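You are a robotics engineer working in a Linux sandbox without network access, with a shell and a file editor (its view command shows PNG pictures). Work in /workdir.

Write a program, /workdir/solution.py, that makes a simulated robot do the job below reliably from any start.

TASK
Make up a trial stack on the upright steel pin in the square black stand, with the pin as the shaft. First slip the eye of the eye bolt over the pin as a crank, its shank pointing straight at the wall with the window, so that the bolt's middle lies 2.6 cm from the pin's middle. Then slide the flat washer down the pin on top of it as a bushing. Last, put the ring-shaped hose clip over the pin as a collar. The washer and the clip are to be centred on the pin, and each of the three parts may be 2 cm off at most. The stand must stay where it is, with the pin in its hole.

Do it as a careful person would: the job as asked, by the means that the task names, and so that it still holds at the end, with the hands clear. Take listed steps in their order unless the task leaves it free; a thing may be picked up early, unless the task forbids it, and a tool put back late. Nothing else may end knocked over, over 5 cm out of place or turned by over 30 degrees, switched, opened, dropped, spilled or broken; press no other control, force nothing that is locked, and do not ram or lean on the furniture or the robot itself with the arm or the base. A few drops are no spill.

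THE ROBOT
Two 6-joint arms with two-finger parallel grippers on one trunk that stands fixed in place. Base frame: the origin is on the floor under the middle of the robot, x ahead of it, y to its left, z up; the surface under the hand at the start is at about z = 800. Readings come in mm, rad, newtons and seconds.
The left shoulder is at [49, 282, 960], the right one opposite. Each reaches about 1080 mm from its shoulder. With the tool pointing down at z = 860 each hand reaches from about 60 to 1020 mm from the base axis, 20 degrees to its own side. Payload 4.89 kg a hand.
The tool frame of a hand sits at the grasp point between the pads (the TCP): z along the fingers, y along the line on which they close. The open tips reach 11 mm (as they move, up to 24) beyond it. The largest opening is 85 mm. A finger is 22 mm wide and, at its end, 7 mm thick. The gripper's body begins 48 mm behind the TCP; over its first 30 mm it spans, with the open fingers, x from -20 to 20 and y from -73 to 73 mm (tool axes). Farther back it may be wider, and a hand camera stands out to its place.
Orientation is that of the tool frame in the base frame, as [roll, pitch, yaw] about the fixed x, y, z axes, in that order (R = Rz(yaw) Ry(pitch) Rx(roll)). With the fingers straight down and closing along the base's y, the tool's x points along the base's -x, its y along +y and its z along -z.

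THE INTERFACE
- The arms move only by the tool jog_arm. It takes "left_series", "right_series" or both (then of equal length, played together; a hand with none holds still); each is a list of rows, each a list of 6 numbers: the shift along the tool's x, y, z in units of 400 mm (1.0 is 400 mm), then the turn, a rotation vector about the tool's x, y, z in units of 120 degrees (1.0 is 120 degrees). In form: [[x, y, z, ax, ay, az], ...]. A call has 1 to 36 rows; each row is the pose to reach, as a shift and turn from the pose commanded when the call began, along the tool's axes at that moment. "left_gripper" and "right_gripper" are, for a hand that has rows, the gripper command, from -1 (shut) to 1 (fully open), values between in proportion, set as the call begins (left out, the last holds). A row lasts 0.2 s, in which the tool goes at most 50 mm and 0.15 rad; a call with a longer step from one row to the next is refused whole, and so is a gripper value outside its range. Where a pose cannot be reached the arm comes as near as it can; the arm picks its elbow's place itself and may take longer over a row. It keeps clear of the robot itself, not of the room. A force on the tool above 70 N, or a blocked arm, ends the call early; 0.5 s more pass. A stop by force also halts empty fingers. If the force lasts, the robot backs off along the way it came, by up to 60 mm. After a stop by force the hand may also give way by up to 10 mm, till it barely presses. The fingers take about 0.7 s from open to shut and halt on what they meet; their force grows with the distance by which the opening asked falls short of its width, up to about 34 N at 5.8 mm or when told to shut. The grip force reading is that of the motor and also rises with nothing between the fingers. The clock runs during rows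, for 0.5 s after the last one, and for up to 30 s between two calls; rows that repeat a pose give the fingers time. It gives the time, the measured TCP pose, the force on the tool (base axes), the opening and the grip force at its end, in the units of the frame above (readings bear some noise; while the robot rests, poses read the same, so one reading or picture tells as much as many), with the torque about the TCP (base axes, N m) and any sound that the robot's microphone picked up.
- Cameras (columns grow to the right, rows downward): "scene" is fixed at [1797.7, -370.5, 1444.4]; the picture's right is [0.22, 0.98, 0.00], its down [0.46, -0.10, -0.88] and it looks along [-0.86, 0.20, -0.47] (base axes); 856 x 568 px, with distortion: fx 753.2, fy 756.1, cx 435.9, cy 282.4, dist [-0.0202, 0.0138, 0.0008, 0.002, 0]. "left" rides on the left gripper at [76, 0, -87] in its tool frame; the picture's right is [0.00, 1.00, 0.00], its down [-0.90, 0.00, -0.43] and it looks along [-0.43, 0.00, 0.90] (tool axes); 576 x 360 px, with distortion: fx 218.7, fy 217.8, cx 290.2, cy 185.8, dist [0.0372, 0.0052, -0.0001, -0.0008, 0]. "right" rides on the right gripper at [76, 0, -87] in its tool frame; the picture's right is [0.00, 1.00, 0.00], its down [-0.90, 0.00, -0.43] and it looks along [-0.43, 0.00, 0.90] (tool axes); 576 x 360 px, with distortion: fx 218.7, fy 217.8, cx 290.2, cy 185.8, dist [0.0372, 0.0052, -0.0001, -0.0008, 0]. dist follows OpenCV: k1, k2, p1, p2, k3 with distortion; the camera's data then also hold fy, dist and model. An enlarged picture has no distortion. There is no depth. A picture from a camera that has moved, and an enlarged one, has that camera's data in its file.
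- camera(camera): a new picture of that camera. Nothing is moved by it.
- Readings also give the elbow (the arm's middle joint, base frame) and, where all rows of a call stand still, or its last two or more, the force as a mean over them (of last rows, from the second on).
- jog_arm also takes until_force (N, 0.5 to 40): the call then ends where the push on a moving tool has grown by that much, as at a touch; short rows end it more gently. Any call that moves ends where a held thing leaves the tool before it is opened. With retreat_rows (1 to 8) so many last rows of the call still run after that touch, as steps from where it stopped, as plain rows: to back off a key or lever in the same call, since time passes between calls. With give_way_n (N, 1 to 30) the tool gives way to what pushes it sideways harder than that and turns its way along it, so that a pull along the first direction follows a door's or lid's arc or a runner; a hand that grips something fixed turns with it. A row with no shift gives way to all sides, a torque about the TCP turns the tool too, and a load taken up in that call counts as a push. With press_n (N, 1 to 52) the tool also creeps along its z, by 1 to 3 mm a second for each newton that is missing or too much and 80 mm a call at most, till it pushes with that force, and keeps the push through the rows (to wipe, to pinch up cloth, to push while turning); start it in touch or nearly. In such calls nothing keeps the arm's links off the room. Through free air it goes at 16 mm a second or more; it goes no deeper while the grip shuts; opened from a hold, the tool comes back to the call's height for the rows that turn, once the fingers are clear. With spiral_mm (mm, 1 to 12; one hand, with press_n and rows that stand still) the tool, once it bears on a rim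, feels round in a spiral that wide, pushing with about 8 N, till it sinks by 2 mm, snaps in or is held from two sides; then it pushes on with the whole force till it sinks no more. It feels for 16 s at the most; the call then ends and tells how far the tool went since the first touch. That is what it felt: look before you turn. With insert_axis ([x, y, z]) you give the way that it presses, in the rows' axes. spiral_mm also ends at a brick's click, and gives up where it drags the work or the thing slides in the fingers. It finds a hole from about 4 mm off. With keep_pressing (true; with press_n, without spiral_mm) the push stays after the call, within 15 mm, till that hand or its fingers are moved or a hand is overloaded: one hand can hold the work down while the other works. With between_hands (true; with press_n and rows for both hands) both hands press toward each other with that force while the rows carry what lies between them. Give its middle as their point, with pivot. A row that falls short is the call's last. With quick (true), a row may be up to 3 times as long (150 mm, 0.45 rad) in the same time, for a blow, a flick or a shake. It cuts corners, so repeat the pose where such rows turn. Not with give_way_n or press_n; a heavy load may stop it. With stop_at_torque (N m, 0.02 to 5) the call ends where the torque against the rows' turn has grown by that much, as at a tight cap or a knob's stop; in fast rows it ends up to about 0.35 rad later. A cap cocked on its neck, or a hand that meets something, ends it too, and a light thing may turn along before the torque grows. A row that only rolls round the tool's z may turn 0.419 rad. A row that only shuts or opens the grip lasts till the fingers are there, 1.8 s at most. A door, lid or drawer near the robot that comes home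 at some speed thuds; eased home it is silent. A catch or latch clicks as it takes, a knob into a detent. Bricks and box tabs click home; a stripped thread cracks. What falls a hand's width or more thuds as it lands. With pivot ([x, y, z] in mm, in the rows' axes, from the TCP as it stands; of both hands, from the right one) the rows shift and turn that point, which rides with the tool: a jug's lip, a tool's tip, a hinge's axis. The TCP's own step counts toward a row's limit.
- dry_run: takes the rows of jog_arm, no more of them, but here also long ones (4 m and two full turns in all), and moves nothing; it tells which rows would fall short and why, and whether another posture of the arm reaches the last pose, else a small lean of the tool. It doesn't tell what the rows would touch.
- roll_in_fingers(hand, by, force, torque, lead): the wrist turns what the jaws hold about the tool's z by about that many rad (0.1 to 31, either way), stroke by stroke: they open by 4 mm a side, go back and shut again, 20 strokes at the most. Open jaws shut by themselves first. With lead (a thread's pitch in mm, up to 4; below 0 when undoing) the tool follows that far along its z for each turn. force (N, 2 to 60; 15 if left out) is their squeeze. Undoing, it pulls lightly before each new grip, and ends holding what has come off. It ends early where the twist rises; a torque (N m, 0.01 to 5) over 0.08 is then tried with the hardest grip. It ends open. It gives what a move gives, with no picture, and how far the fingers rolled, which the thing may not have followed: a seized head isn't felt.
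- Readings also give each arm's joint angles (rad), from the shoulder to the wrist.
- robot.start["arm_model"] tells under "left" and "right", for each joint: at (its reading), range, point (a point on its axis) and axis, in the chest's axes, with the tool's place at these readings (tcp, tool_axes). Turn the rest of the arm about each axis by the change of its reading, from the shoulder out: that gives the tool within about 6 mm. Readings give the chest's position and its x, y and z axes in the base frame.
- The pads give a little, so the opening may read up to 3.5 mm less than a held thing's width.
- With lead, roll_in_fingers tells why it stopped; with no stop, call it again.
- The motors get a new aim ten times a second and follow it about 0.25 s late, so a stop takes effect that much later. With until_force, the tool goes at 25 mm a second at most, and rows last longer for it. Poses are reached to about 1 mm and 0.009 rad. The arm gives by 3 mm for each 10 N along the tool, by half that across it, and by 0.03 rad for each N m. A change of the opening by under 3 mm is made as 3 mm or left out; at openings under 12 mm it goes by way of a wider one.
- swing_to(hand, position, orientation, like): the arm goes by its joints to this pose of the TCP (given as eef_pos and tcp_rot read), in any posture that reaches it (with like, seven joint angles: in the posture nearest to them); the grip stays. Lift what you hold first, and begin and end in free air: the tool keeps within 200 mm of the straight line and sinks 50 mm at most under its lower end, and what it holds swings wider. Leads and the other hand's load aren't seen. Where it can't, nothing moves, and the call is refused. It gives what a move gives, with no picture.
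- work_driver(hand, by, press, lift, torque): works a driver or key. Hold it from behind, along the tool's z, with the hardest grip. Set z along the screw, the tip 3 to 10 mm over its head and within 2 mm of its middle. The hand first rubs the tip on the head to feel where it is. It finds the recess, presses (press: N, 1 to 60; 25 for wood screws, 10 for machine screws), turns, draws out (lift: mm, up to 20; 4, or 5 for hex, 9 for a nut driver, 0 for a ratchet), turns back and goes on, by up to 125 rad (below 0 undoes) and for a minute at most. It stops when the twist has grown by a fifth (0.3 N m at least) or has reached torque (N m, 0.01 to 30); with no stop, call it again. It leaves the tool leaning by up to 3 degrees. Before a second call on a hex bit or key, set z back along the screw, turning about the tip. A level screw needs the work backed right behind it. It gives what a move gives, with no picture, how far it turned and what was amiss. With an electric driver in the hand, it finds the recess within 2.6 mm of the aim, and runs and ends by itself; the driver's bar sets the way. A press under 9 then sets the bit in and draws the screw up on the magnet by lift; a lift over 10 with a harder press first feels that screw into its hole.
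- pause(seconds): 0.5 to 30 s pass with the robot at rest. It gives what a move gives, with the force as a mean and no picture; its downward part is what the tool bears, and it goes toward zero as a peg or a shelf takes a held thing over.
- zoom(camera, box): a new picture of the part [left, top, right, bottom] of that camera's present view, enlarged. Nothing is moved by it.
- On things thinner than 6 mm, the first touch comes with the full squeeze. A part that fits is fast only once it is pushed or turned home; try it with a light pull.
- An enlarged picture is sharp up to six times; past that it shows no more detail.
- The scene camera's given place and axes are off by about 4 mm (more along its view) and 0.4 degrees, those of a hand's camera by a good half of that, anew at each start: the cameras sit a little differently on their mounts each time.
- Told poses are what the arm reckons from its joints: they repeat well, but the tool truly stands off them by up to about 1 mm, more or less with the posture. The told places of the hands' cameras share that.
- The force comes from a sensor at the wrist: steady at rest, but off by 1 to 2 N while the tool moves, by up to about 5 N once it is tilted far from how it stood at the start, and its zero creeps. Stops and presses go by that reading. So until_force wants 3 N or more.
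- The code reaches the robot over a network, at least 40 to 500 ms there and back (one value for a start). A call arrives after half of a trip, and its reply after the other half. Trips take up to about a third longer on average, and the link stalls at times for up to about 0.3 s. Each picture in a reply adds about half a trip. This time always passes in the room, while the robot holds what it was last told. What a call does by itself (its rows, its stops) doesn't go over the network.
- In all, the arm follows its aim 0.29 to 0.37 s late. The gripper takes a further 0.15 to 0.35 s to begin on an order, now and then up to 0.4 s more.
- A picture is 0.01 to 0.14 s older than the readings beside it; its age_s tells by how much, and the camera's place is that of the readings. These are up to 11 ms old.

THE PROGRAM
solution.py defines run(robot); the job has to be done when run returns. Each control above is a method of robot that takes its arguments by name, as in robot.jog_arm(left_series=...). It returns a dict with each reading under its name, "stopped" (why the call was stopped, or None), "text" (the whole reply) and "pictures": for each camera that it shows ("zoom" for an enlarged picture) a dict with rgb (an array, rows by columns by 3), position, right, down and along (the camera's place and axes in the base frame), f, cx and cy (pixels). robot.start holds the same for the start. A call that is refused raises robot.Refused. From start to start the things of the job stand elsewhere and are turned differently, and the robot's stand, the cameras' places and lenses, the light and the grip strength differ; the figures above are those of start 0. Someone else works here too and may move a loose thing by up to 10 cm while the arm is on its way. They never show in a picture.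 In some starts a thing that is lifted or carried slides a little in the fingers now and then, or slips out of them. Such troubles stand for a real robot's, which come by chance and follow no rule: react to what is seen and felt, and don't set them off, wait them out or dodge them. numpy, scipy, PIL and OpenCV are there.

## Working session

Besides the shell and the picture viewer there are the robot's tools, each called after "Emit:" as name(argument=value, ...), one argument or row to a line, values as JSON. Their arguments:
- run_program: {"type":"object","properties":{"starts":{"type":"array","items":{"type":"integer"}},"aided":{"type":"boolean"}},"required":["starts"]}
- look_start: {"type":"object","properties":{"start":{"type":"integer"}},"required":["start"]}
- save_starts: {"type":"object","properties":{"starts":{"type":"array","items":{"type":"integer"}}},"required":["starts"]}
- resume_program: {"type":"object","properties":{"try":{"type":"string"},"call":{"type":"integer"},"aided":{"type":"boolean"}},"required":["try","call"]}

Start 0 reads:
clock: 0.0
left_eef_pos: [575.7, 242.6, 1031.1]
left_tcp_rot: [-3.138, 0.0, 3.14]
left_wrist_force: [0.0, 0.0, 0.0]
left_wrist_torque: [0.0, 0.0, 0.0]
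left_width: 85.1
left_grasp_force: 0.0
left_joint angles: [0.08, 0.122, 0.0, 1.73, 1.852, 1.567, 0.079]
left_elbow: [111.1, 409.1, 1382.0]
right_eef_pos: [649.9, -398.7, 1046.7]
right_tcp_rot: [-3.14, 0.0, 3.141]
right_wrist_force: [0.0, 0.0, 0.0]
right_wrist_torque: [0.0, 0.0, 0.0]
right_width: 85.1
right_grasp_force: 0.1
right_joint angles: [-0.192, 0.22, 0.0, 1.573, 1.792, 1.573, -0.192]
right_elbow: [152.0, -431.2, 1375.0]
chest position: [0.0, 0.0, 960.1]
chest axes: [[1.0, -0.0002, 0.0], [0.0002, 1.0, 0.0], [0.0, 0.0, 1.0]]
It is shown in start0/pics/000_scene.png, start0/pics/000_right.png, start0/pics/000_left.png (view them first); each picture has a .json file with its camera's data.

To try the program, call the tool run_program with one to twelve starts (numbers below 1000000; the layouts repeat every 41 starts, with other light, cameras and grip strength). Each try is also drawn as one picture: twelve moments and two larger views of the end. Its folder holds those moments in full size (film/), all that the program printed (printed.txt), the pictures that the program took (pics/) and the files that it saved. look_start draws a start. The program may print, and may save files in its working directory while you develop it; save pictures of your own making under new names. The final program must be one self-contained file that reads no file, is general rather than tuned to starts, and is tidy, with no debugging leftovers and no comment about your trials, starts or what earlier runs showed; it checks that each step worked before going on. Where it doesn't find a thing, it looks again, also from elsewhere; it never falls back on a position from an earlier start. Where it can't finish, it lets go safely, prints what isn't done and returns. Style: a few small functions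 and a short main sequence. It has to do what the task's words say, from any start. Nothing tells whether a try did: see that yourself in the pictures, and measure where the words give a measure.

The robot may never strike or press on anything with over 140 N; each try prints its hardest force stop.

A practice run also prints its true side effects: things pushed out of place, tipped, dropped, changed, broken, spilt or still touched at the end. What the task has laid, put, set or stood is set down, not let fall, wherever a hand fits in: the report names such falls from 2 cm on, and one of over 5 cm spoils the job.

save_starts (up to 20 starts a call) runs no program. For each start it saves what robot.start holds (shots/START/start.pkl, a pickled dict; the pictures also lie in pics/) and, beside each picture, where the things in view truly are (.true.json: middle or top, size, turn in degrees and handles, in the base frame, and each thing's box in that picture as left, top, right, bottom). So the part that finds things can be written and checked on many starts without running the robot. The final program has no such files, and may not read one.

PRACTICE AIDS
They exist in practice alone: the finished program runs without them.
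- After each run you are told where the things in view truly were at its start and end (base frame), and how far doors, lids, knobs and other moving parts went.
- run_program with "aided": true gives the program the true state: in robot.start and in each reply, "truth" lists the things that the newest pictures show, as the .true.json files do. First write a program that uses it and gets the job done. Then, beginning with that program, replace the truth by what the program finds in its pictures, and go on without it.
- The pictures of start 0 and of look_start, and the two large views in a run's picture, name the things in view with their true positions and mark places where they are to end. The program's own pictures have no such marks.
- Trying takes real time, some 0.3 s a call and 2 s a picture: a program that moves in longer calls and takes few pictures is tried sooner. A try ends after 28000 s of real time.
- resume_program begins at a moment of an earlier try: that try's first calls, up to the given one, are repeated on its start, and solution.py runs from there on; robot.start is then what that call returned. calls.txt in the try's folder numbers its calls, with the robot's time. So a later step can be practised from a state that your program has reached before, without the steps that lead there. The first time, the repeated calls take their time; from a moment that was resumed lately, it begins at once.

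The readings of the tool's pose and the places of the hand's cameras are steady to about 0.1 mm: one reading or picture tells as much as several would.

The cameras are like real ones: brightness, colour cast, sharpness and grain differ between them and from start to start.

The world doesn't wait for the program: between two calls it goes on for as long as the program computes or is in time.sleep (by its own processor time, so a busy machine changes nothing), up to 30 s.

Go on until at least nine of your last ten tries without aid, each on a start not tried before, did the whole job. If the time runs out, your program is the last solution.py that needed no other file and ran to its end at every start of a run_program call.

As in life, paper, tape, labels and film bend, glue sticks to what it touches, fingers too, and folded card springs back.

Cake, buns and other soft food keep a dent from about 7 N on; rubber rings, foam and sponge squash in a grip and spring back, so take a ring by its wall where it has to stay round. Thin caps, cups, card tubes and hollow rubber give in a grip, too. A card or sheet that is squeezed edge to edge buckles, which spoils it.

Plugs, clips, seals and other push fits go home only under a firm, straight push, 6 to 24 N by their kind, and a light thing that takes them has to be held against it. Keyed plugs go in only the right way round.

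```bash
cd /workdir; ls -laR . | head -50; cat start0/pics/*.json; nproc; python3 -c "import cv2, scipy, numpy; print(cv2.__version__, scipy.__version__, numpy.__version__)"
```

```text
.:
total 16
drwxr-xr-x  4 agent agent 4096 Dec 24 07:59 .
drwxr-xr-x 22 root  root  4096 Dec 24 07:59 ..
drwxr-xr-x  2 agent agent 4096 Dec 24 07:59 pics
drwxr-xr-x  3 agent agent 4096 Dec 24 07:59 start0

./pics:
total 8
drwxr-xr-x 2 agent agent 4096 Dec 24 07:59 .
drwxr-xr-x 4 agent agent 4096 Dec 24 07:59 ..

./start0:
total 12
drwxr-xr-x 3 agent agent 4096 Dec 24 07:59 .
drwxr-xr-x 4 agent agent 4096 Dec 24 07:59 ..
drwxr-xr-x 2 agent agent 4096 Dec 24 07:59 pics

./start0/pics:
total 1040
drwxr-xr-x 2 agent agent   4096 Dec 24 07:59 .
drwxr-xr-x 3 agent agent   4096 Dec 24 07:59 ..
-rw-r--r-- 1 agent agent    273 Jan  1  1970 000_left.json
-rw-r--r-- 1 agent agent 245184 Jan  1  1970 000_left.png
-rw-r--r-- 1 agent agent    275 Jan  1  1970 000_right.json
-rw-r--r-- 1 agent agent 261666 Jan  1  1970 000_right.png
-rw-r--r-- 1 agent agent    272 Jan  1  1970 000_scene.json
-rw-r--r-- 1 agent agent 534420 Jan  1  1970 000_scene.png
{"position": [500.4, 243.5, 1118.0], "right": [0.0014, 1.0, -0.0032], "down": [0.9016, 0.0001, 0.4326], "along": [0.4326, -0.0034, -0.9016], "f": 218.7, "cx": 290.2, "cy": 185.8, "fy": 217.8, "dist": [0.0372, 0.0052, -0.0001, -0.0008, 0], "model": "radial", "age_s": 0.084}{"position": [575.5, -398.8, 1133.9], "right": [-0.0004, 1.0, -0.0007], "down": [0.9021, 0.0007, 0.4317], "along": [0.4317, -0.0005, -0.9021], "f": 218.7, "cx": 290.2, "cy": 185.8, "fy": 217.8, "dist": [0.0372, 0.0052, -0.0001, -0.0008, 0], "model": "radial", "age_s": 0.108}{"position": [1797.7, -370.5, 1444.4], "right": [0.221, 0.9753, 0.0], "down": [0.4577, -0.1037, -0.883], "along": [-0.8612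, 0.1952, -0.4693], "f": 753.2, "cx": 435.9, "cy": 282.4, "fy": 756.1, "dist": [-0.0202, 0.0138, 0.0008, 0.002, 0], "model": "radial", "age_s": 0.097}2
4.12.0 1.16.1 2.3.5
```

View /workdir/start0/pics/000_scene.png

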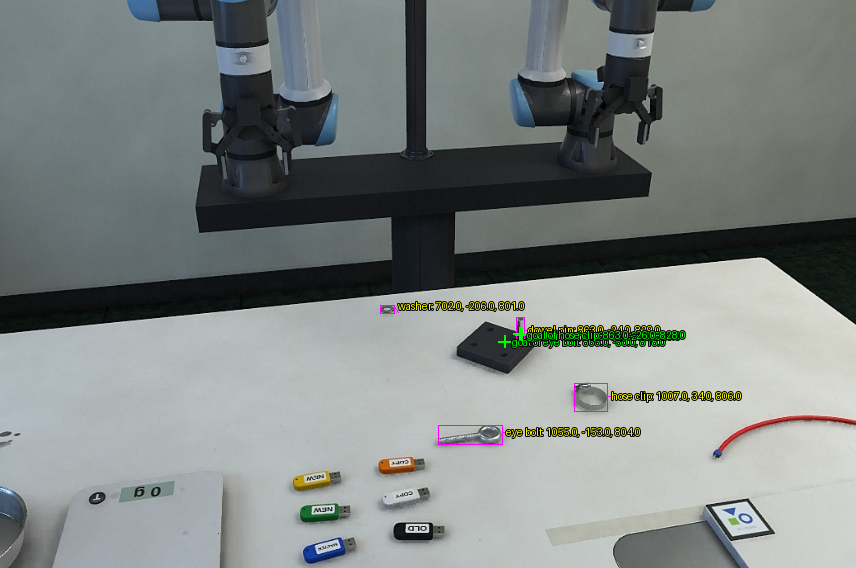

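View /workdir/start0/pics/000_right.png

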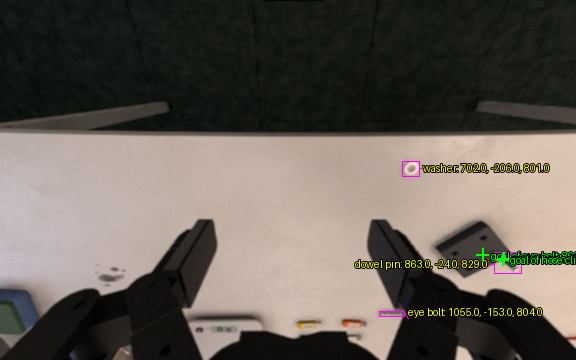

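View /workdir/start0/pics/000_left.png

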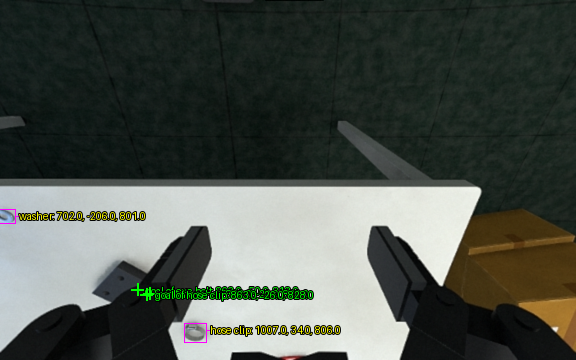

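Emit:
save_starts(
  starts=[0,1,2,3,4,5,6,7,8,9,10,11,12,13,14,15,16,17,18,19],
)

```text
shots/0: start.pkl, pics/000_scene.true.json, pics/000_right.true.json, pics/000_left.true.json
shots/1: start.pkl, pics/000_scene.true.json, pics/000_right.true.json, pics/000_left.true.json
shots/2: start.pkl, pics/000_scene.true.json, pics/000_right.true.json, pics/000_left.true.json
shots/3: start.pkl, pics/000_scene.true.json, pics/000_right.true.json, pics/000_left.true.json
shots/4: start.pkl, pics/000_scene.true.json, pics/000_right.true.json, pics/000_left.true.json
shots/5: start.pkl, pics/000_scene.true.json, pics/000_right.true.json, pics/000_left.true.json
shots/6: start.pkl, pics/000_scene.true.json, pics/000_right.true.json, pics/000_left.true.json
shots/7: start.pkl, pics/000_scene.true.json, pics/000_right.true.json, pics/000_left.true.json
shots/8: start.pkl, pics/000_scene.true.json, pics/000_right.true.json, pics/000_left.true.json
shots/9: start.pkl, pics/000_scene.true.json, pics/000_right.true.json, pics/000_left.true.json
shots/10: start.pkl, pics/000_scene.true.json, pics/000_right.true.json, pics/000_left.true.json
shots/11: start.pkl, pics/000_scene.true.json, pics/000_right.true.json, pics/000_left.true.json
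shots/12: start.pkl, pics/000_scene.true.json, pics/000_right.true.json, pics/000_left.true.json
shots/13: start.pkl, pics/000_scene.true.json, pics/000_right.true.json, pics/000_left.true.json
shots/14: start.pkl, pics/000_scene.true.json, pics/000_right.true.json, pics/000_left.true.json
shots/15: start.pkl, pics/000_scene.true.json, pics/000_right.true.json, pics/000_left.true.json
shots/16: start.pkl, pics/000_scene.true.json, pics/000_right.true.json, pics/000_left.true.json
shots/17: start.pkl, pics/000_scene.true.json, pics/000_right.true.json, pics/000_left.true.json
shots/18: start.pkl, pics/000_scene.true.json, pics/000_right.true.json, pics/000_left.true.json
shots/19: start.pkl, pics/000_scene.true.json, pics/000_right.true.json, pics/000_left.true.json
```

Emit:
look_start(
  start=1,
)

```text
clock: 0.0
left_eef_pos: [528.4, 188.5, 1044.6]
left_tcp_rot: [3.142, 0.002, -3.14]
left_wrist_force: [0.0, 0.0, 0.0]
left_wrist_torque: [0.0, 0.0, 0.0]
left_width: 85.1
left_grasp_force: 0.0
left_joint angles: [0.199, 0.059, 0.0, 1.763, 1.824, 1.571, 0.201]
left_elbow: [83.0, 408.0, 1384.0]
right_eef_pos: [650.6, -293.0, 1085.2]
right_tcp_rot: [-3.141, 0.0, -3.142]
right_wrist_force: [0.0, 0.0, 0.0]
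right_wrist_torque: [0.0, 0.0, 0.0]
right_width: 85.1
right_grasp_force: 0.0
right_joint angles: [-0.012, 0.237, 0.0, 1.452, 1.689, 1.571, -0.012]
right_elbow: [159.9, -414.0, 1373.2]
chest position: [-0.2, -0.1, 960.1]
chest axes: [[1.0, -0.0002, 0.0], [0.0002, 1.0, 0.0], [0.0, 0.0, 1.0]]
pictures: runs/002_start1/pics/000_scene.png, runs/002_start1/pics/000_right.png, runs/002_start1/pics/000_left.png
```

```bash
cd /workdir; ls shots/0 shots/0/pics; cat shots/0/pics/000_scene.true.json; echo; cat shots/1/pics/000_scene.true.json; python3 -c "
import pickle
d=pickle.load(open('shots/0/start.pkl','rb'))
for k,v in d.items():
    if k=='pictures':
        for c,p in v.items(): print(c,{a:(b if a!='rgb' else b.shape) for a,b in p.items()})
    else: print(k,repr(v))
"
```

```text
shots/0:
pics
start.pkl

shots/0/pics:
000_left.json
000_left.png
000_left.true.json
000_right.json
000_right.png
000_right.true.json
000_scene.json
000_scene.png
000_scene.true.json
{"time_s": 0.0, "things": [{"name": "eye bolt", "centre": [1055.0, -153.0, 804.0], "size": [85.0, 32.0, 8.0], "yaw": -90.0, "tilt": 0, "foot_top_z": [800.0, 808.0], "box": [438, 425, 502, 444]}, {"name": "white bench", "top": [945.0, -250.0, 800.0], "size": [1560.0, 570.0], "yaw": -90.0}, {"name": "washer", "centre": [702.0, -206.0, 801.0], "size": [24.0, 24.0, 3.0], "yaw": 73.0, "tilt": 0, "foot_top_z": [800.0, 803.0], "box": [380, 305, 394, 313]}, {"name": "hose clip", "centre": [1007.0, 34.0, 806.0], "size": [42.0, 49.0, 12.0], "yaw": -89.0, "tilt": 0, "foot_top_z": [800.0, 812.0], "box": [574, 383, 607, 411]}, {"name": "dowel pin", "centre": [863.0, -24.0, 829.0], "size": [10.0, 10.0, 50.0], "yaw": -135.0, "tilt": 0, "foot_top_z": [804.0, 854.0], "box": [516, 317, 524, 341]}]}
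{"time_s": 0.0, "things": [{"name": "eye bolt", "centre": [1009.0, -25.0, 804.0], "size": [85.0, 32.0, 8.0], "yaw": -90.0, "tilt": 0, "foot_top_z": [800.0, 808.0], "box": [507, 464, 596, 495]}, {"name": "white bench", "top": [845.0, -200.0, 800.0], "size": [1560.0, 570.0], "yaw": -90.0}, {"name": "washer", "centre": [583.0, -102.0, 801.0], "size": [24.0, 24.0, 3.0], "yaw": 6.0, "tilt": 0, "foot_top_z": [800.0, 803.0], "box": [364, 303, 381, 312]}, {"name": "hose clip", "centre": [851.0, 179.0, 806.0], "size": [42.0, 49.0, 12.0], "yaw": -74.0, "tilt": 0, "foot_top_z": [800.0, 812.0], "box": [625, 353, 671, 381]}, {"name": "dowel pin", "centre": [763.0, 26.0, 829.0], "size": [10.0, 10.0, 50.0], "yaw": -135.0, "tilt": 0, "foot_top_z": [804.0, 854.0], "box": [499, 313, 508, 343]}, {"name": "pin stand", "centre": [763.0, -11.0, 809.0], "size": [90.0, 90.0, 18.0], "yaw": -135.0, "tilt": 0, "foot_top_z": [800.0, 818.0], "box": [426, 324, 522, 382]}, {"name": "usb stick", "centre": [995.0, -305.0, 804.0], "size": [57.0, 20.0, 9.0], "yaw": -87.0, "tilt": 0, "foot_top_z": [800.0, 809.0], "box": [195, 518, 269, 552]}, {"name": "usb stick", "centre": [990.0, -200.0, 804.0], "size": [57.0, 20.0, 9.0], "yaw": -94.0, "tilt": 0, "foot_top_z": [800.0, 809.0], "box": [324, 492, 392, 519]}]}stopped None
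text 'clock: 0.0\nleft_eef_pos: [575.7, 242.6, 1031.1]\nleft_tcp_rot: [-3.138, 0.0, 3.14]\nleft_wrist_force: [0.0, 0.0, 0.0]\nleft_wrist_torque: [0.0, 0.0, 0.0]\nleft_width: 85.1\nleft_grasp_force: 0.0\nleft_joint angles: [0.08, 0.122, 0.0, 1.73, 1.852, 1.567, 0.079]\nleft_elbow: [111.1, 409.1, 1382.0]\nright_eef_pos: [649.9, -398.7, 1046.7]\nright_tcp_rot: [-3.14, 0.0, 3.141]\nright_wrist_force: [0.0, 0.0, 0.0]\nright_wrist_torque: [0.0, 0.0, 0.0]\nright_width: 85.1\nright_grasp_force: 0.1\nright_joint angles: [-0.192, 0.22, 0.0, 1.573, 1.792, 1.573, -0.192]\nright_elbow: [152.0, -431.2, 1375.0]\nchest position: [0.0, 0.0, 960.1]\nchest axes: [[1.0, -0.0002, 0.0], [0.0002, 1.0, 0.0], [0.0, 0.0, 1.0]]'
clock 0.0
left_eef_pos [575.7, 242.6, 1031.1]
left_tcp_rot [-3.138, 0.0, 3.14]
left_wrist_force [0.0, 0.0, 0.0]
left_wrist_torque [0.0, 0.0, 0.0]
left_width 85.1
left_grasp_force 0.0
left_joint angles [0.08, 0.122, 0.0, 1.73, 1.852, 1.567, 0.079]
left_elbow [111.1, 409.1, 1382.0]
right_eef_pos [649.9, -398.7, 1046.7]
right_tcp_rot [-3.14, 0.0, 3.141]
right_wrist_force [0.0, 0.0, 0.0]
right_wrist_torque [0.0, 0.0, 0.0]
right_width 85.1
right_grasp_force 0.1
right_joint angles [-0.192, 0.22, 0.0, 1.573, 1.792, 1.573, -0.192]
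right_elbow [152.0, -431.2, 1375.0]
chest position [0.0, 0.0, 960.1]
chest axes [[1.0, -0.0002, 0.0], [0.0002, 1.0, 0.0], [0.0, 0.0, 1.0]]
scene {'position': array([1797.7, -370.5, 1444.4]), 'right': array([0.221 , 0.9753, 0.    ]), 'down': array([ 0.4577, -0.1037, -0.883 ]), 'along': array([-0.8612,  0.1952, -0.4693]), 'f': 753.2, 'cx': 435.9, 'cy': 282.4, 'fy': 756.1, 'dist': array([-0.0202,  0.0138,  0.0008,  0.002 ,  0.    ]), 'model': 'radial', 'age_s': 0.097, 'rgb': (568, 856, 3)}
right {'position': array([ 575.5, -398.8, 1133.9]), 'right': array([-4.e-04,  1.e+00, -7.e-04]), 'down': array([9.021e-01, 7.000e-04, 4.317e-01]), 'along': array([ 4.317e-01, -5.000e-04, -9.021e-01]), 'f': 218.7, 'cx': 290.2, 'cy': 185.8, 'fy': 217.8, 'dist': array([ 0.0372,  0.0052, -0.0001, -0.0008,  0.    ]), 'model': 'radial', 'age_s': 0.108, 'rgb': (360, 576, 3)}
left {'position': array([ 500.4,  243.5, 1118. ]), 'right': array([ 0.0014,  1.    , -0.0032]), 'down': array([9.016e-01, 1.000e-04, 4.326e-01]), 'along': array([ 0.4326, -0.0034, -0.9016]), 'f': 218.7, 'cx': 290.2, 'cy': 185.8, 'fy': 217.8, 'dist': array([ 0.0372,  0.0052, -0.0001, -0.0008,  0.    ]), 'model': 'radial', 'age_s': 0.084, 'rgb': (360, 576, 3)}
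arm_model {'left': {'at': [0.08081, 0.12182, 0.0, 1.73032, 1.85249, 1.56713, 0.07924], 'range': [[-2.96706, 2.96706], [-1.65806, 1.95477], [0.0, 0.0], [0.03491, 2.86234], [-1.15192, 4.76475], [-2.96706, 2.96706], [-3.05433, 3.05433]], 'point': [[60.0, 420.0, 0.0], [48.9, 282.4, 0.0], [48.9, 282.4, 0.0], [110.9, 408.8, 421.9], [486.3, 378.4, 313.0], [476.0, 251.8, 313.0], [575.7, 243.4, 213.1]], 'axis': [[0.0, 0.0, -1.0], [0.0808, 0.9967, 0.0], [0.0, 0.0, 0.0], [0.0808, 0.9967, 0.0], [-0.0808, -0.9967, 0.0], [0.9967, -0.0808, 0.0005], [-0.0002, 0.0038, 1.0]], 'slides': [False, False, False, False, False, False, False], 'tcp': [575.7, 242.8, 71.0], 'tool_axes': [[-1.0, 0.0017, -0.0002], [0.0017, 1.0, -0.0038], [0.0002, -0.0038, -1.0]]}, 'right': {'at': [-0.19181, 0.21974, 0.0, 1.57237, 1.79176, 1.57254, -0.19216], 'range': [[-2.96706, 2.96706], [-1.65806, 1.95477], [0.0, 0.0], [0.03491, 2.86234], [-1.15192, 4.76475], [-2.96706, 2.96706], [-3.05433, 3.05433]], 'point': [[60.0, -420.0, 0.0], [86.3, -284.5, 0.0], [86.3, -284.5, 0.0], [152.3, -430.8, 414.8], [527.7, -503.7, 328.7], [551.9, -379.1, 328.7], [650.0, -398.3, 228.7]], 'axis': [[0.0, 0.0, 1.0], [0.1907, 0.9816, 0.0], [0.0, 0.0, 0.0], [0.1907, 0.9816, 0.0], [-0.1907, -0.9816, 0.0], [-0.9816, 0.1907, 0.0003], [-0.0006, -0.0016, -1.0]], 'slides': [False, False, False, False, False, False, False], 'tcp': [649.9, -398.5, 86.7], 'tool_axes': [[-1.0, -0.0002, 0.0006], [-0.0002, 1.0, -0.0016], [-0.0006, -0.0016, -1.0]]}}
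```

View /workdir/runs/002_start1/pics/000_scene.png

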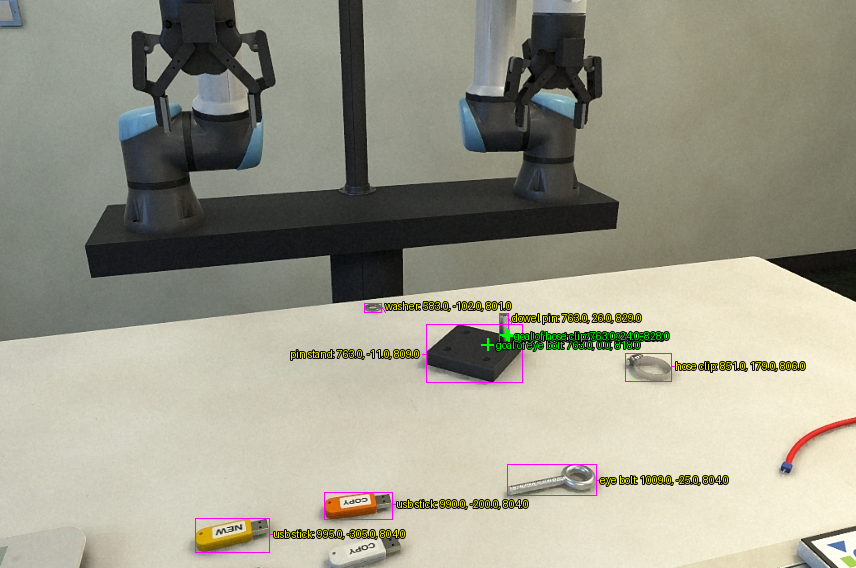

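```bash
cd /workdir; cat > tab.py <<'E'
import json,glob,pickle,sys,numpy as np
for s in sorted(int(p.split('/')[1]) for p in glob.glob('shots/*')):
    T={}
    for c in ['scene','left','right']:
        for t in json.load(open(f'shots/{s}/pics/000_{c}.true.json'))['things']:
            T.setdefault(t['name'],t)
    d=pickle.load(open(f'shots/{s}/start.pkl','rb'))
    o=f'{s:3d} '
    for n in ['white bench','eye bolt','washer','hose clip','dowel pin','pin stand']:
        t=T.pop(n,None)
        o+= f"{n.split()[-1][:5]} "+("%4d %4d %3d y%4d | "%(*t.get('centre',t.get('top')),t['yaw']) if t else '-'*18+' | ')
    p=d['pictures']['scene']
    print(o,p['position'],p['f'],list(T))
E
python3 tab.py
python3 -c "
from PIL import Image
for k in range(2):
    W=Image.new('RGB',(1712,1420))
    for i in range(10):
        s=k*10+i
        im=Image.open(f'shots/{s}/pics/000_scene.png').resize((570,378))
        W.paste(im,((i%3)*570,(i//3)*355))
    W.save(f'pics/m{k}.png')
"
```

```text
  0 bench  945 -250 800 y -90 | bolt 1055 -153 804 y -90 | washe  702 -206 801 y  73 | clip 1007   34 806 y -89 | pin  863  -24 829 y-135 | stand ------------------ |  [1797.7 -370.5 1444.4] 753.2 []
  1 bench  845 -200 800 y -90 | bolt 1009  -25 804 y -90 | washe  583 -102 801 y   6 | clip  851  179 806 y -74 | pin  763   26 829 y-135 | stand  763  -11 809 y-135 |  [1448.4 -268.8 1205.2] 668.6 ['usb stick']
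  2 bench  845 -200 800 y -90 | bolt  840 -173 804 y -90 | washe  681 -116 801 y  69 | clip 1003   90 806 y -92 | pin  763   26 829 y-135 | stand  763  -11 809 y-135 |  [ 316.8 -741.9 1100.7] 753.2 ['usb stick', 'bench scale tare button']
  3 bench  845 -200 800 y -90 | bolt  798 -224 804 y -90 | washe  615  -60 801 y  63 | clip  894  182 806 y -53 | pin  763   26 829 y-135 | stand  763  -11 809 y-135 |  [ 895.3 -750.7 1212.6] 691.0 []
  4 bench  895 -200 800 y -90 | bolt  852 -202 804 y -90 | washe  688  -79 801 y-172 | clip 1026   35 806 y-152 | pin  813   26 829 y-135 | stand  813  -11 809 y-135 |  [ 929.5  767.6 1263.9] 753.2 []
  5 bench  895 -200 800 y -90 | bolt 1037  -82 804 y -90 | washe  640  -52 801 y -51 | clip  981   46 806 y -55 | pin  813   26 829 y-135 | stand ------------------ |  [ 976.  -815.  1102.2] 753.2 []
  6 bench  945 -200 800 y -90 | bolt  917 -201 804 y -90 | washe  954 -250 801 y -50 | clip  993  166 806 y -19 | pin  863   26 829 y-135 | stand ------------------ |  [1523.3 -198.1 1203.3] 736.4 []
  7 bench  945 -150 800 y -90 | bolt 1015 -116 804 y -90 | washe  696   58 801 y -83 | clip  985  117 806 y 168 | pin  863   76 829 y-135 | stand  863   39 809 y-135 |  [1464.  -371.3 1098. ] 695.6 []
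  8 bench  895 -250 800 y -90 | bolt  956  -91 804 y -90 | washe  690 -136 801 y  91 | clip 1011   53 806 y-166 | pin ------------------ | stand  813  -61 809 y-135 |  [1560.8  -90.6 1102.5] 745.6 []
  9 bench  895 -250 800 y -90 | bolt 1036  -83 804 y -90 | washe  783 -227 801 y  43 | clip 1023   93 806 y -80 | pin  813  -24 829 y-135 | stand  813  -61 809 y-135 |  [1324.2 -610.1 1128.2] 753.2 []
 10 bench  895 -200 800 y -90 | bolt  928 -146 804 y -90 | washe  634  -34 801 y -88 | clip  850  106 806 y -23 | pin  813   26 829 y-135 | stand  813  -11 809 y-135 |  [1393.7 -257.4 1245.5] 687.2 ['usb stick']
 11 bench  845 -200 800 y -90 | bolt  864 -181 804 y -90 | washe  636    9 801 y  70 | clip  977  110 806 y -58 | pin  763   26 829 y-135 | stand ------------------ |  [1431.3  321.7 1110. ] 701.2 []
 12 bench  945 -200 800 y -90 | bolt 1035  -34 804 y -90 | washe  825 -261 801 y -37 | clip  955   91 806 y -97 | pin  863   26 829 y-135 | stand  863  -11 809 y-135 |  [1267.9 -702.9 1255.2] 753.2 []
 13 bench  895 -250 800 y -90 | bolt  996 -252 804 y -90 | washe  678 -186 801 y  37 | clip  968    5 806 y  23 | pin  813  -24 829 y-135 | stand  813  -61 809 y-135 |  [ 172.8 -707.6 1103.4] 753.2 []
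 14 bench  895 -150 800 y -90 | bolt 1043    8 804 y -90 | washe  864 -180 801 y -89 | clip  954  153 806 y  94 | pin  813   76 829 y-135 | stand ------------------ |  [1377.7  497.9 1289.2] 731.8 []
 15 bench  895 -250 800 y -90 | bolt  902 -291 804 y -90 | washe  720 -167 801 y-163 | clip  947   15 806 y -92 | pin  813  -24 829 y-135 | stand ------------------ |  [1136.5 -761.4 1101. ] 696.7 []
 16 bench  945 -200 800 y -90 | bolt  974 -202 804 y -90 | washe  764 -199 801 y 179 | clip  981  159 806 y -42 | pin ------------------ | stand ------------------ |  [1539.7  147.1 1231.9] 753.2 []
 17 bench  945 -200 800 y -90 | bolt  976  -30 804 y -90 | washe  728 -158 801 y -99 | clip 1035   99 806 y 162 | pin ------------------ | stand ------------------ |  [1567.3  -39.6 1174.7] 728.2 []
 18 bench  895 -200 800 y -90 | bolt  843 -155 804 y -90 | washe  706    2 801 y   5 | clip  986   43 806 y-169 | pin  813   26 829 y-135 | stand  813  -11 809 y-135 |  [1069.2 -625.2 1284.3] 694.9 []
 19 bench  895 -200 800 y -90 | bolt 1044  -96 804 y -90 | washe  696  -57 801 y -98 | clip  954  157 806 y -66 | pin  813   26 829 y-135 | stand  813  -11 809 y-135 |  [1327.  -550.  1184.3] 680.8 []
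```

View /workdir/pics/m0.png

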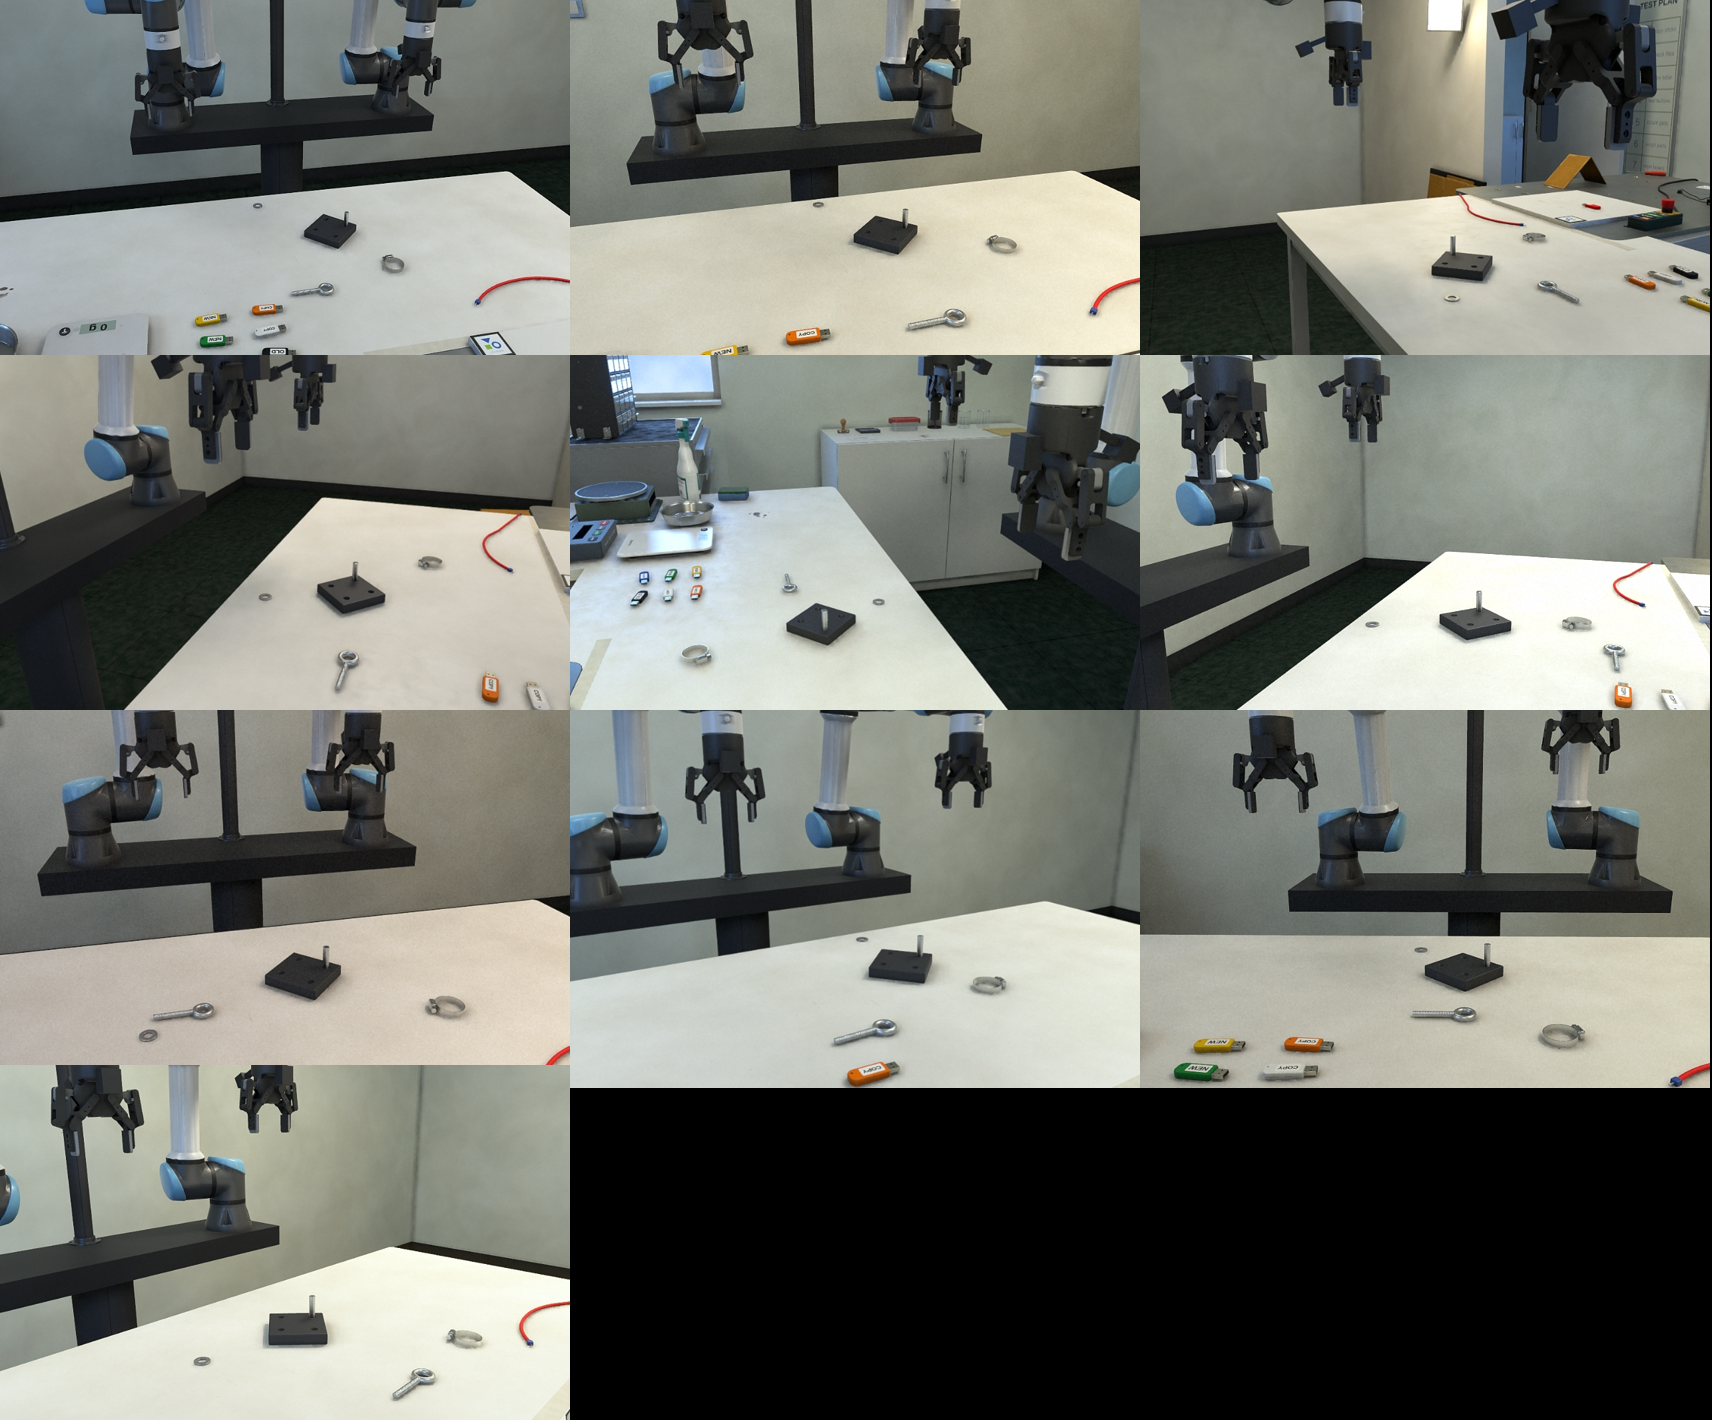

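```bash
cd /workdir; cat > kin.py <<'E'
import numpy as np, pickle
from scipy.spatial.transform import Rotation as Rot
def tool_axes(az, lean):
    c,s,ct,st=np.cos(az),np.sin(az),np.cos(lean),np.sin(lean)
    return np.array([[c*ct,s,c*st],[s*ct,-c,s*st],[st,0,-ct]])
def fk(m,q):
    R=np.eye(3);t=np.zeros(3);ax=[];pt=[]
    for a,p,d in zip(np.array(m['axis']),np.array(m['point']),q-np.array(m['at'])):
        ax.append(R@a);pt.append(R@p+t)
        r=Rot.from_rotvec(a*d).as_matrix()
        t=t+R@(p-r@p);R=R@r
    P=R@np.array(m['tcp'])+t
    ax=np.array(ax);pt=np.array(pt)
    J=np.vstack([np.cross(ax,P-pt).T,300*ax.T])
    return P+[0,0,960],R@np.array(m['tool_axes']).T,J
def ik(m,P,az,lean):
    q=np.array(m['at'],float); R=tool_axes(az,lean)
    q[6]+=(az-np.pi)*np.sign(m['axis'][6][2])
    for i in range(40):
        p,r,J=fk(m,q)
        e=np.r_[P-p,300*Rot.from_matrix(R@r.T).as_rotvec()]
        if np.linalg.norm(e)<.5: return q
        d=J.T@np.linalg.solve(J@J.T+100*np.eye(6),e)
        q+=d*min(1,.3/np.abs(d).max())
    return None
if __name__=='__main__':
    M=pickle.load(open('shots/0/start.pkl','rb'))['arm_model']
    np.set_printoptions(precision=2,suppress=True,linewidth=150)
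    for h,P in [('right',[1055,-127,802]),('left',[1026,35,803]),('right',[863,76,860]),('left',[863,-24,860])]:
        print(h,P)
        for az in range(-20,400,20):
            for lean in range(0,60,3):
                z=tool_axes(np.radians(az),np.radians(lean))[:,2]
                q=ik(M[h],np.array(P)-20*z,np.radians(az),np.radians(lean))
                if q is not None and q[3]>.3:
                    print('  ',az,lean,q);break
E
python3 kin.py
```

```text
right [1055, -127, 802]
   -20 48 [0.27 1.47 0.   0.34 2.55 2.01 3.58]
   0 33 [0.18 1.41 0.   0.31 2.29 1.67 3.29]
   20 33 [0.13 1.36 0.   0.41 2.34 1.45 2.95]
   40 36 [0.07 1.38 0.   0.39 2.3  1.22 2.61]
   60 51 [-0.02  1.47  0.    0.33  2.33  0.82  2.29]
   340 48 [ 0.27  1.47  0.    0.34  2.55  2.01 -2.7 ]
   360 33 [ 0.18  1.41  0.    0.31  2.29  1.67 -2.99]
   380 33 [ 0.13  1.36  0.    0.41  2.34  1.45 -3.33]
left [1026, 35, 803]
   -20 33 [ 0.23  1.38  0.    0.37  2.33  1.51 -3.24]
   0 36 [ 0.29  1.42  0.    0.33  2.35  1.74 -2.9 ]
   300 45 [0.1  1.44 0.   0.34 2.3  0.96 2.37]
   320 36 [0.17 1.37 0.   0.41 2.34 1.27 2.71]
   340 33 [0.23 1.38 0.   0.37 2.33 1.51 3.05]
   360 36 [0.29 1.42 0.   0.33 2.35 1.74 3.38]
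right [863, 76, 860]
   -20 15 [0.46 1.25 0.   0.32 1.75 1.76 3.94]
   0 12 [0.44 1.21 0.   0.39 1.79 1.66 3.57]
   20 9 [0.41 1.25 0.   0.3  1.71 1.58 3.21]
   40 9 [0.4  1.24 0.   0.31 1.7  1.52 2.84]
   60 12 [0.37 1.2  0.   0.41 1.77 1.44 2.48]
   80 15 [0.35 1.22 0.   0.37 1.72 1.34 2.11]
   100 27 [0.28 1.26 0.   0.32 1.63 1.1  1.69]
   320 33 [ 0.56  1.3   0.    0.31  1.81  2.11 -1.94]
   340 15 [ 0.46  1.25  0.    0.32  1.75  1.76 -2.35]
   360 12 [ 0.44  1.21  0.    0.39  1.79  1.66 -2.71]
   380 9 [ 0.41  1.25  0.    0.3   1.71  1.58 -3.08]
left [863, -24, 860]
   -20 6 [ 0.36  1.16  0.    0.47  1.73  1.57 -3.13]
   0 6 [ 0.37  1.17  0.    0.43  1.7   1.61 -2.77]
   20 6 [ 0.38  1.21  0.    0.36  1.64  1.64 -2.42]
   40 12 [ 0.41  1.21  0.    0.37  1.68  1.76 -2.04]
   260 12 [0.3  1.22 0.   0.33 1.58 1.36 1.7 ]
   280 6 [0.33 1.22 0.   0.33 1.6  1.48 2.08]
   300 6 [0.34 1.18 0.   0.42 1.68 1.5  2.44]
   320 6 [0.35 1.16 0.   0.46 1.72 1.54 2.79]
   340 6 [0.36 1.16 0.   0.47 1.73 1.57 3.15]
   360 6 [0.37 1.17 0.   0.43 1.7  1.61 3.51]
   380 6 [0.38 1.21 0.   0.36 1.64 1.64 3.87]
```

```bash
cd /workdir; cat > base.py <<'E'
import numpy as np, pickle, cv2
from scipy.spatial.transform import Rotation as Rot
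np.set_printoptions(precision=2,suppress=True,linewidth=150)
rad=np.radians
def tool_axes(az, lean):
    c,s,ct,st=np.cos(az),np.sin(az),np.cos(lean),np.sin(lean)
    return np.array([[c*ct,s,c*st],[s*ct,-c,s*st],[st,0,-ct]])
class Arm:
    def __init__(s,robot,h):
        s.r=robot;s.h=h;s.last=robot.start;s.az=np.pi;s.lean=0
    @property
    def pos(s): return np.array(s.last[s.h+'_eef_pos'])
    @property
    def R(s): return Rot.from_euler('xyz',s.last[s.h+'_tcp_rot']).as_matrix()
    def jog(s,rows,grip=None,**k):
        k[s.h+'_series']=[list(map(float,r)) for r in rows]
        if grip is not None: k[s.h+'_gripper']=float(grip/42.5-1)
        s.last=s.r.jog_arm(**k)
        L=s.last;h=s.h
        print('jog',len(rows),'t',L['clock'],s.pos,L[h+'_tcp_rot'],'F',L[h+'_wrist_force'],'w',L[h+'_width'],L[h+'_grasp_force'],L['stopped'],list(L['pictures']))
        return s.last
    def move(s,P,az=None,lean=None,grip=None,step=40,**k):
        az=s.az if az is None else az; lean=s.lean if lean is None else lean
        P=np.array(P,float);p0=s.pos
        n=int(max(1,np.ceil(np.linalg.norm(P-p0)/step),np.ceil(np.hypot(az-s.az,lean-s.lean)/.12)))
        way=[(p0+(P-p0)*t,tool_axes(s.az+(az-s.az)*t,s.lean+(lean-s.lean)*t)) for t in np.arange(1,n+1)/n]
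        for i in range(0,n,36):
            R,p=s.R,s.pos
            s.jog([np.r_[R.T@(a-p)/400,Rot.from_matrix(R.T@b).as_rotvec()/rad(120)] for a,b in way[i:i+36]],grip,**k)
        s.az,s.lean=az,lean
        return s.last
def project(c,P):
    d=np.atleast_2d(P)-c['position'];z=d@c['along'];x=d@c['right']/z;y=d@c['down']/z
    k1,k2,p1,p2,k3=c.get('dist',[0]*5);r=x*x+y*y;g=1+r*(k1+r*(k2+r*k3))
    return np.c_[c['cx']+c['f']*(x*g+2*p1*x*y+p2*(r+2*x*x)),c['cy']+c.get('fy',c['f'])*(y*g+p1*(r+2*y*y)+2*p2*x*y)]
def zoom_at(robot,name,c,P,r):
    u,v=project(c,P)[0];h=r*c['f']/((P-c['position'])@c['along'])
    z=robot.zoom(camera=name,box=[int(u-h),int(v-h),int(u+h),int(v+h)])
    return z
E
cat base.py > solution.py; cat >> solution.py <<'E'
def run(robot):
    T={t['name']:t for t in robot.start['truth']}
    print(T)
    sc=robot.start['pictures']['scene']
    for n in ['eye bolt','washer','hose clip','dowel pin']:
        z=zoom_at(robot,'scene',sc,np.array(T[n]['centre']),55)
    print(z['text'],{k:v for k,v in z['pictures']['zoom'].items() if k!='rgb'},z['pictures']['zoom']['rgb'].shape,list(z))
    a=Arm(robot,'right')
    a.move([800,-100,1050],rad(45),rad(25))
    print(a.last['text'])
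    robot.camera(camera='right');robot.camera(camera='scene')
    for n,lean in [('eye bolt',40),('dowel pin',35),('washer',0)]:
        P=np.array(T[n]['centre'])
        a.move(P+[0,0,70]-20*tool_axes(rad(45),rad(lean))[:,2],rad(45),rad(lean),grip=50)
        c=robot.camera(camera='right')['pictures']['right']
        try: z=zoom_at(robot,'right',c,P,50)
        except robot.Refused as e: print(e)
    p=a.pos+[40,-60,0]
    for g in [85,60,45,32,24,8,0]:
        a.move([p[0],p[1],832],grip=g)
        a.jog([[0]*6]*3)
        a.move([p[0],p[1],800],step=2,until_force=3)
        print(a.last['text'] if g==85 else '')
        a.jog([[0]*6]*3)
    a.move([p[0],p[1],900])
    print(robot.dry_run(right_series=[[2,0,0,0,0,0]]))
E
```

```text
(no output)
```

Emit:
run_program(
  starts=[0],
  aided=true,
)

```text
start 0: the program ran to its end; ended at 64 s after 46 calls; force stops 0; side effects: none; picture: runs/003_start0/film.png
truly, at the start (base frame, mm): eye bolt middle [1055.0, -153.0, 804.0], turned -90.0 degrees; white bench top [945.0, -250.0, 800.0], turned -90.0 degrees; washer middle [702.0, -206.0, 801.0], turned 73.0 degrees; hose clip middle [1007.0, 34.0, 806.0], turned -89.0 degrees; dowel pin middle [863.0, -24.0, 829.0], turned -135.0 degrees
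truly, at the end (base frame, mm): eye bolt middle [1055.0, -153.0, 804.0], turned -90.0 degrees; white bench top [945.0, -250.0, 800.0], turned -90.0 degrees; washer middle [702.0, -206.0, 801.0], turned 73.0 degrees; hose clip middle [1007.0, 34.0, 806.0], turned -89.0 degrees; pin stand middle [863.0, -61.0, 809.0], turned -135.0 degrees; dowel pin middle [863.0, -24.0, 829.0], turned -135.0 degrees; usb stick middle [1090.0, -250.0, 804.0], turned -94.0 degrees; usb stick middle [1095.0, -355.0, 804.0], turned -87.0 degrees; usb stick middle [1145.0, -255.0, 804.0], turned -85.0 degrees; usb stick middle [1150.0, -350.0, 804.0], turned -96.0 degrees
ar along as the tool got []

jog 3 t 56.2 [ 742.8 -266.9  824.2] [-3.14, 0.0, 0.787] F [0.0, 0.0, 0.5] w 8.4 0.0 None []
jog 1 t 57.8 [ 742.6 -267.1  832.2] [-3.14, 0.0, 0.787] F [0.0, 0.0, 0.0] w 0.0 27.7 None []
jog 3 t 59.1 [ 742.6 -267.   832.1] [-3.14, 0.0, 0.787] F [-0.3, 0.0, 0.0] w 0.0 27.6 None []
jog 17 t 61.1 [ 743.  -267.   823.9] [3.136, -0.005, 0.787] F [-0.4, 0.1, 0.9] w 0.0 27.3 stopped in row 6 (right hand): the force on the tool changed by as much as was asked; the commanded pose now lies on the row's line, as far along as the tool got []

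jog 3 t 62.5 [ 743.  -267.   823.9] [3.136, -0.005, 0.787] F [-0.4, 0.1, 0.7] w 0.0 26.9 None []
jog 2 t 63.7 [ 742.6 -265.8  899.1] [3.138, 0.007, 0.787] F [0.1, 0.1, -0.3] w 0.0 27.2 None []
{'stopped': None, 'text': 'right hand would fall short: row 1 (row 1: joint 3 at its end (1 is at the shoulder); short by 566.0 mm and 0.0 rad; no clear posture reaches the last pose from here)', 'right hand would fall short': 'row 1 (row 1: joint 3 at its end (1 is at the shoulder); short by 566.0 mm and 0.0 rad; no clear posture reaches the last pose from here)', 'truth': [{'name': 'eye bolt', 'centre': [1055.0, -153.0, 804.0], 'size': [85.0, 32.0, 8.0], 'yaw': -90.0, 'tilt': 0, 'foot_top_z': [800.0, 808.0]}, {'name': 'white bench', 'top': [945.0, -250.0, 800.0], 'size': [1560.0, 570.0], 'yaw': -90.0}, {'name': 'washer', 'centre': [702.0, -206.0, 801.0], 'size': [24.0, 24.0, 3.0], 'yaw': 73.0, 'tilt': 0, 'foot_top_z': [800.0, 803.0]}, {'name': 'hose clip', 'centre': [1007.0, 34.0, 806.0], 'size': [42.0, 49.0, 12.0], 'yaw': -89.0, 'tilt': 0, 'foot_top_z': [800.0, 812.0]}, {'name': 'pin stand', 'centre': [863.0, -61.0, 809.0], 'size': [90.0, 90.0, 18.0], 'yaw': -135.0, 'tilt': 0, 'foot_top_z': [800.0, 818.0]}, {'name': 'dowel pin', 'centre': [863.0, -24.0, 829.0], 'size': [10.0, 10.0, 50.0], 'yaw': -135.0, 'tilt': 0, 'foot_top_z': [804.0, 854.0]}, {'name': 'usb stick', 'centre': [1090.0, -250.0, 804.0], 'size': [57.0, 20.0, 9.0], 'yaw': -94.0, 'tilt': 0, 'foot_top_z': [800.0, 809.0]}, {'name': 'usb stick', 'centre': [1095.0, -355.0, 804.0], 'size': [57.0, 20.0, 9.0], 'yaw': -87.0, 'tilt': 0, 'foot_top_z': [800.0, 809.0]}, {'name': 'usb stick', 'centre': [1145.0, -255.0, 804.0], 'size': [57.0, 20.0, 9.0], 'yaw': -85.0, 'tilt': 0, 'foot_top_z': [800.0, 809.0]}, {'name': 'usb stick',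 'centre': [1150.0, -350.0, 804.0], 'size': [57.0, 20.0, 9.0], 'yaw': -96.0, 'tilt': 0, 'foot_top_z': [800.0, 809.0]}], 'pictures': {}}
```

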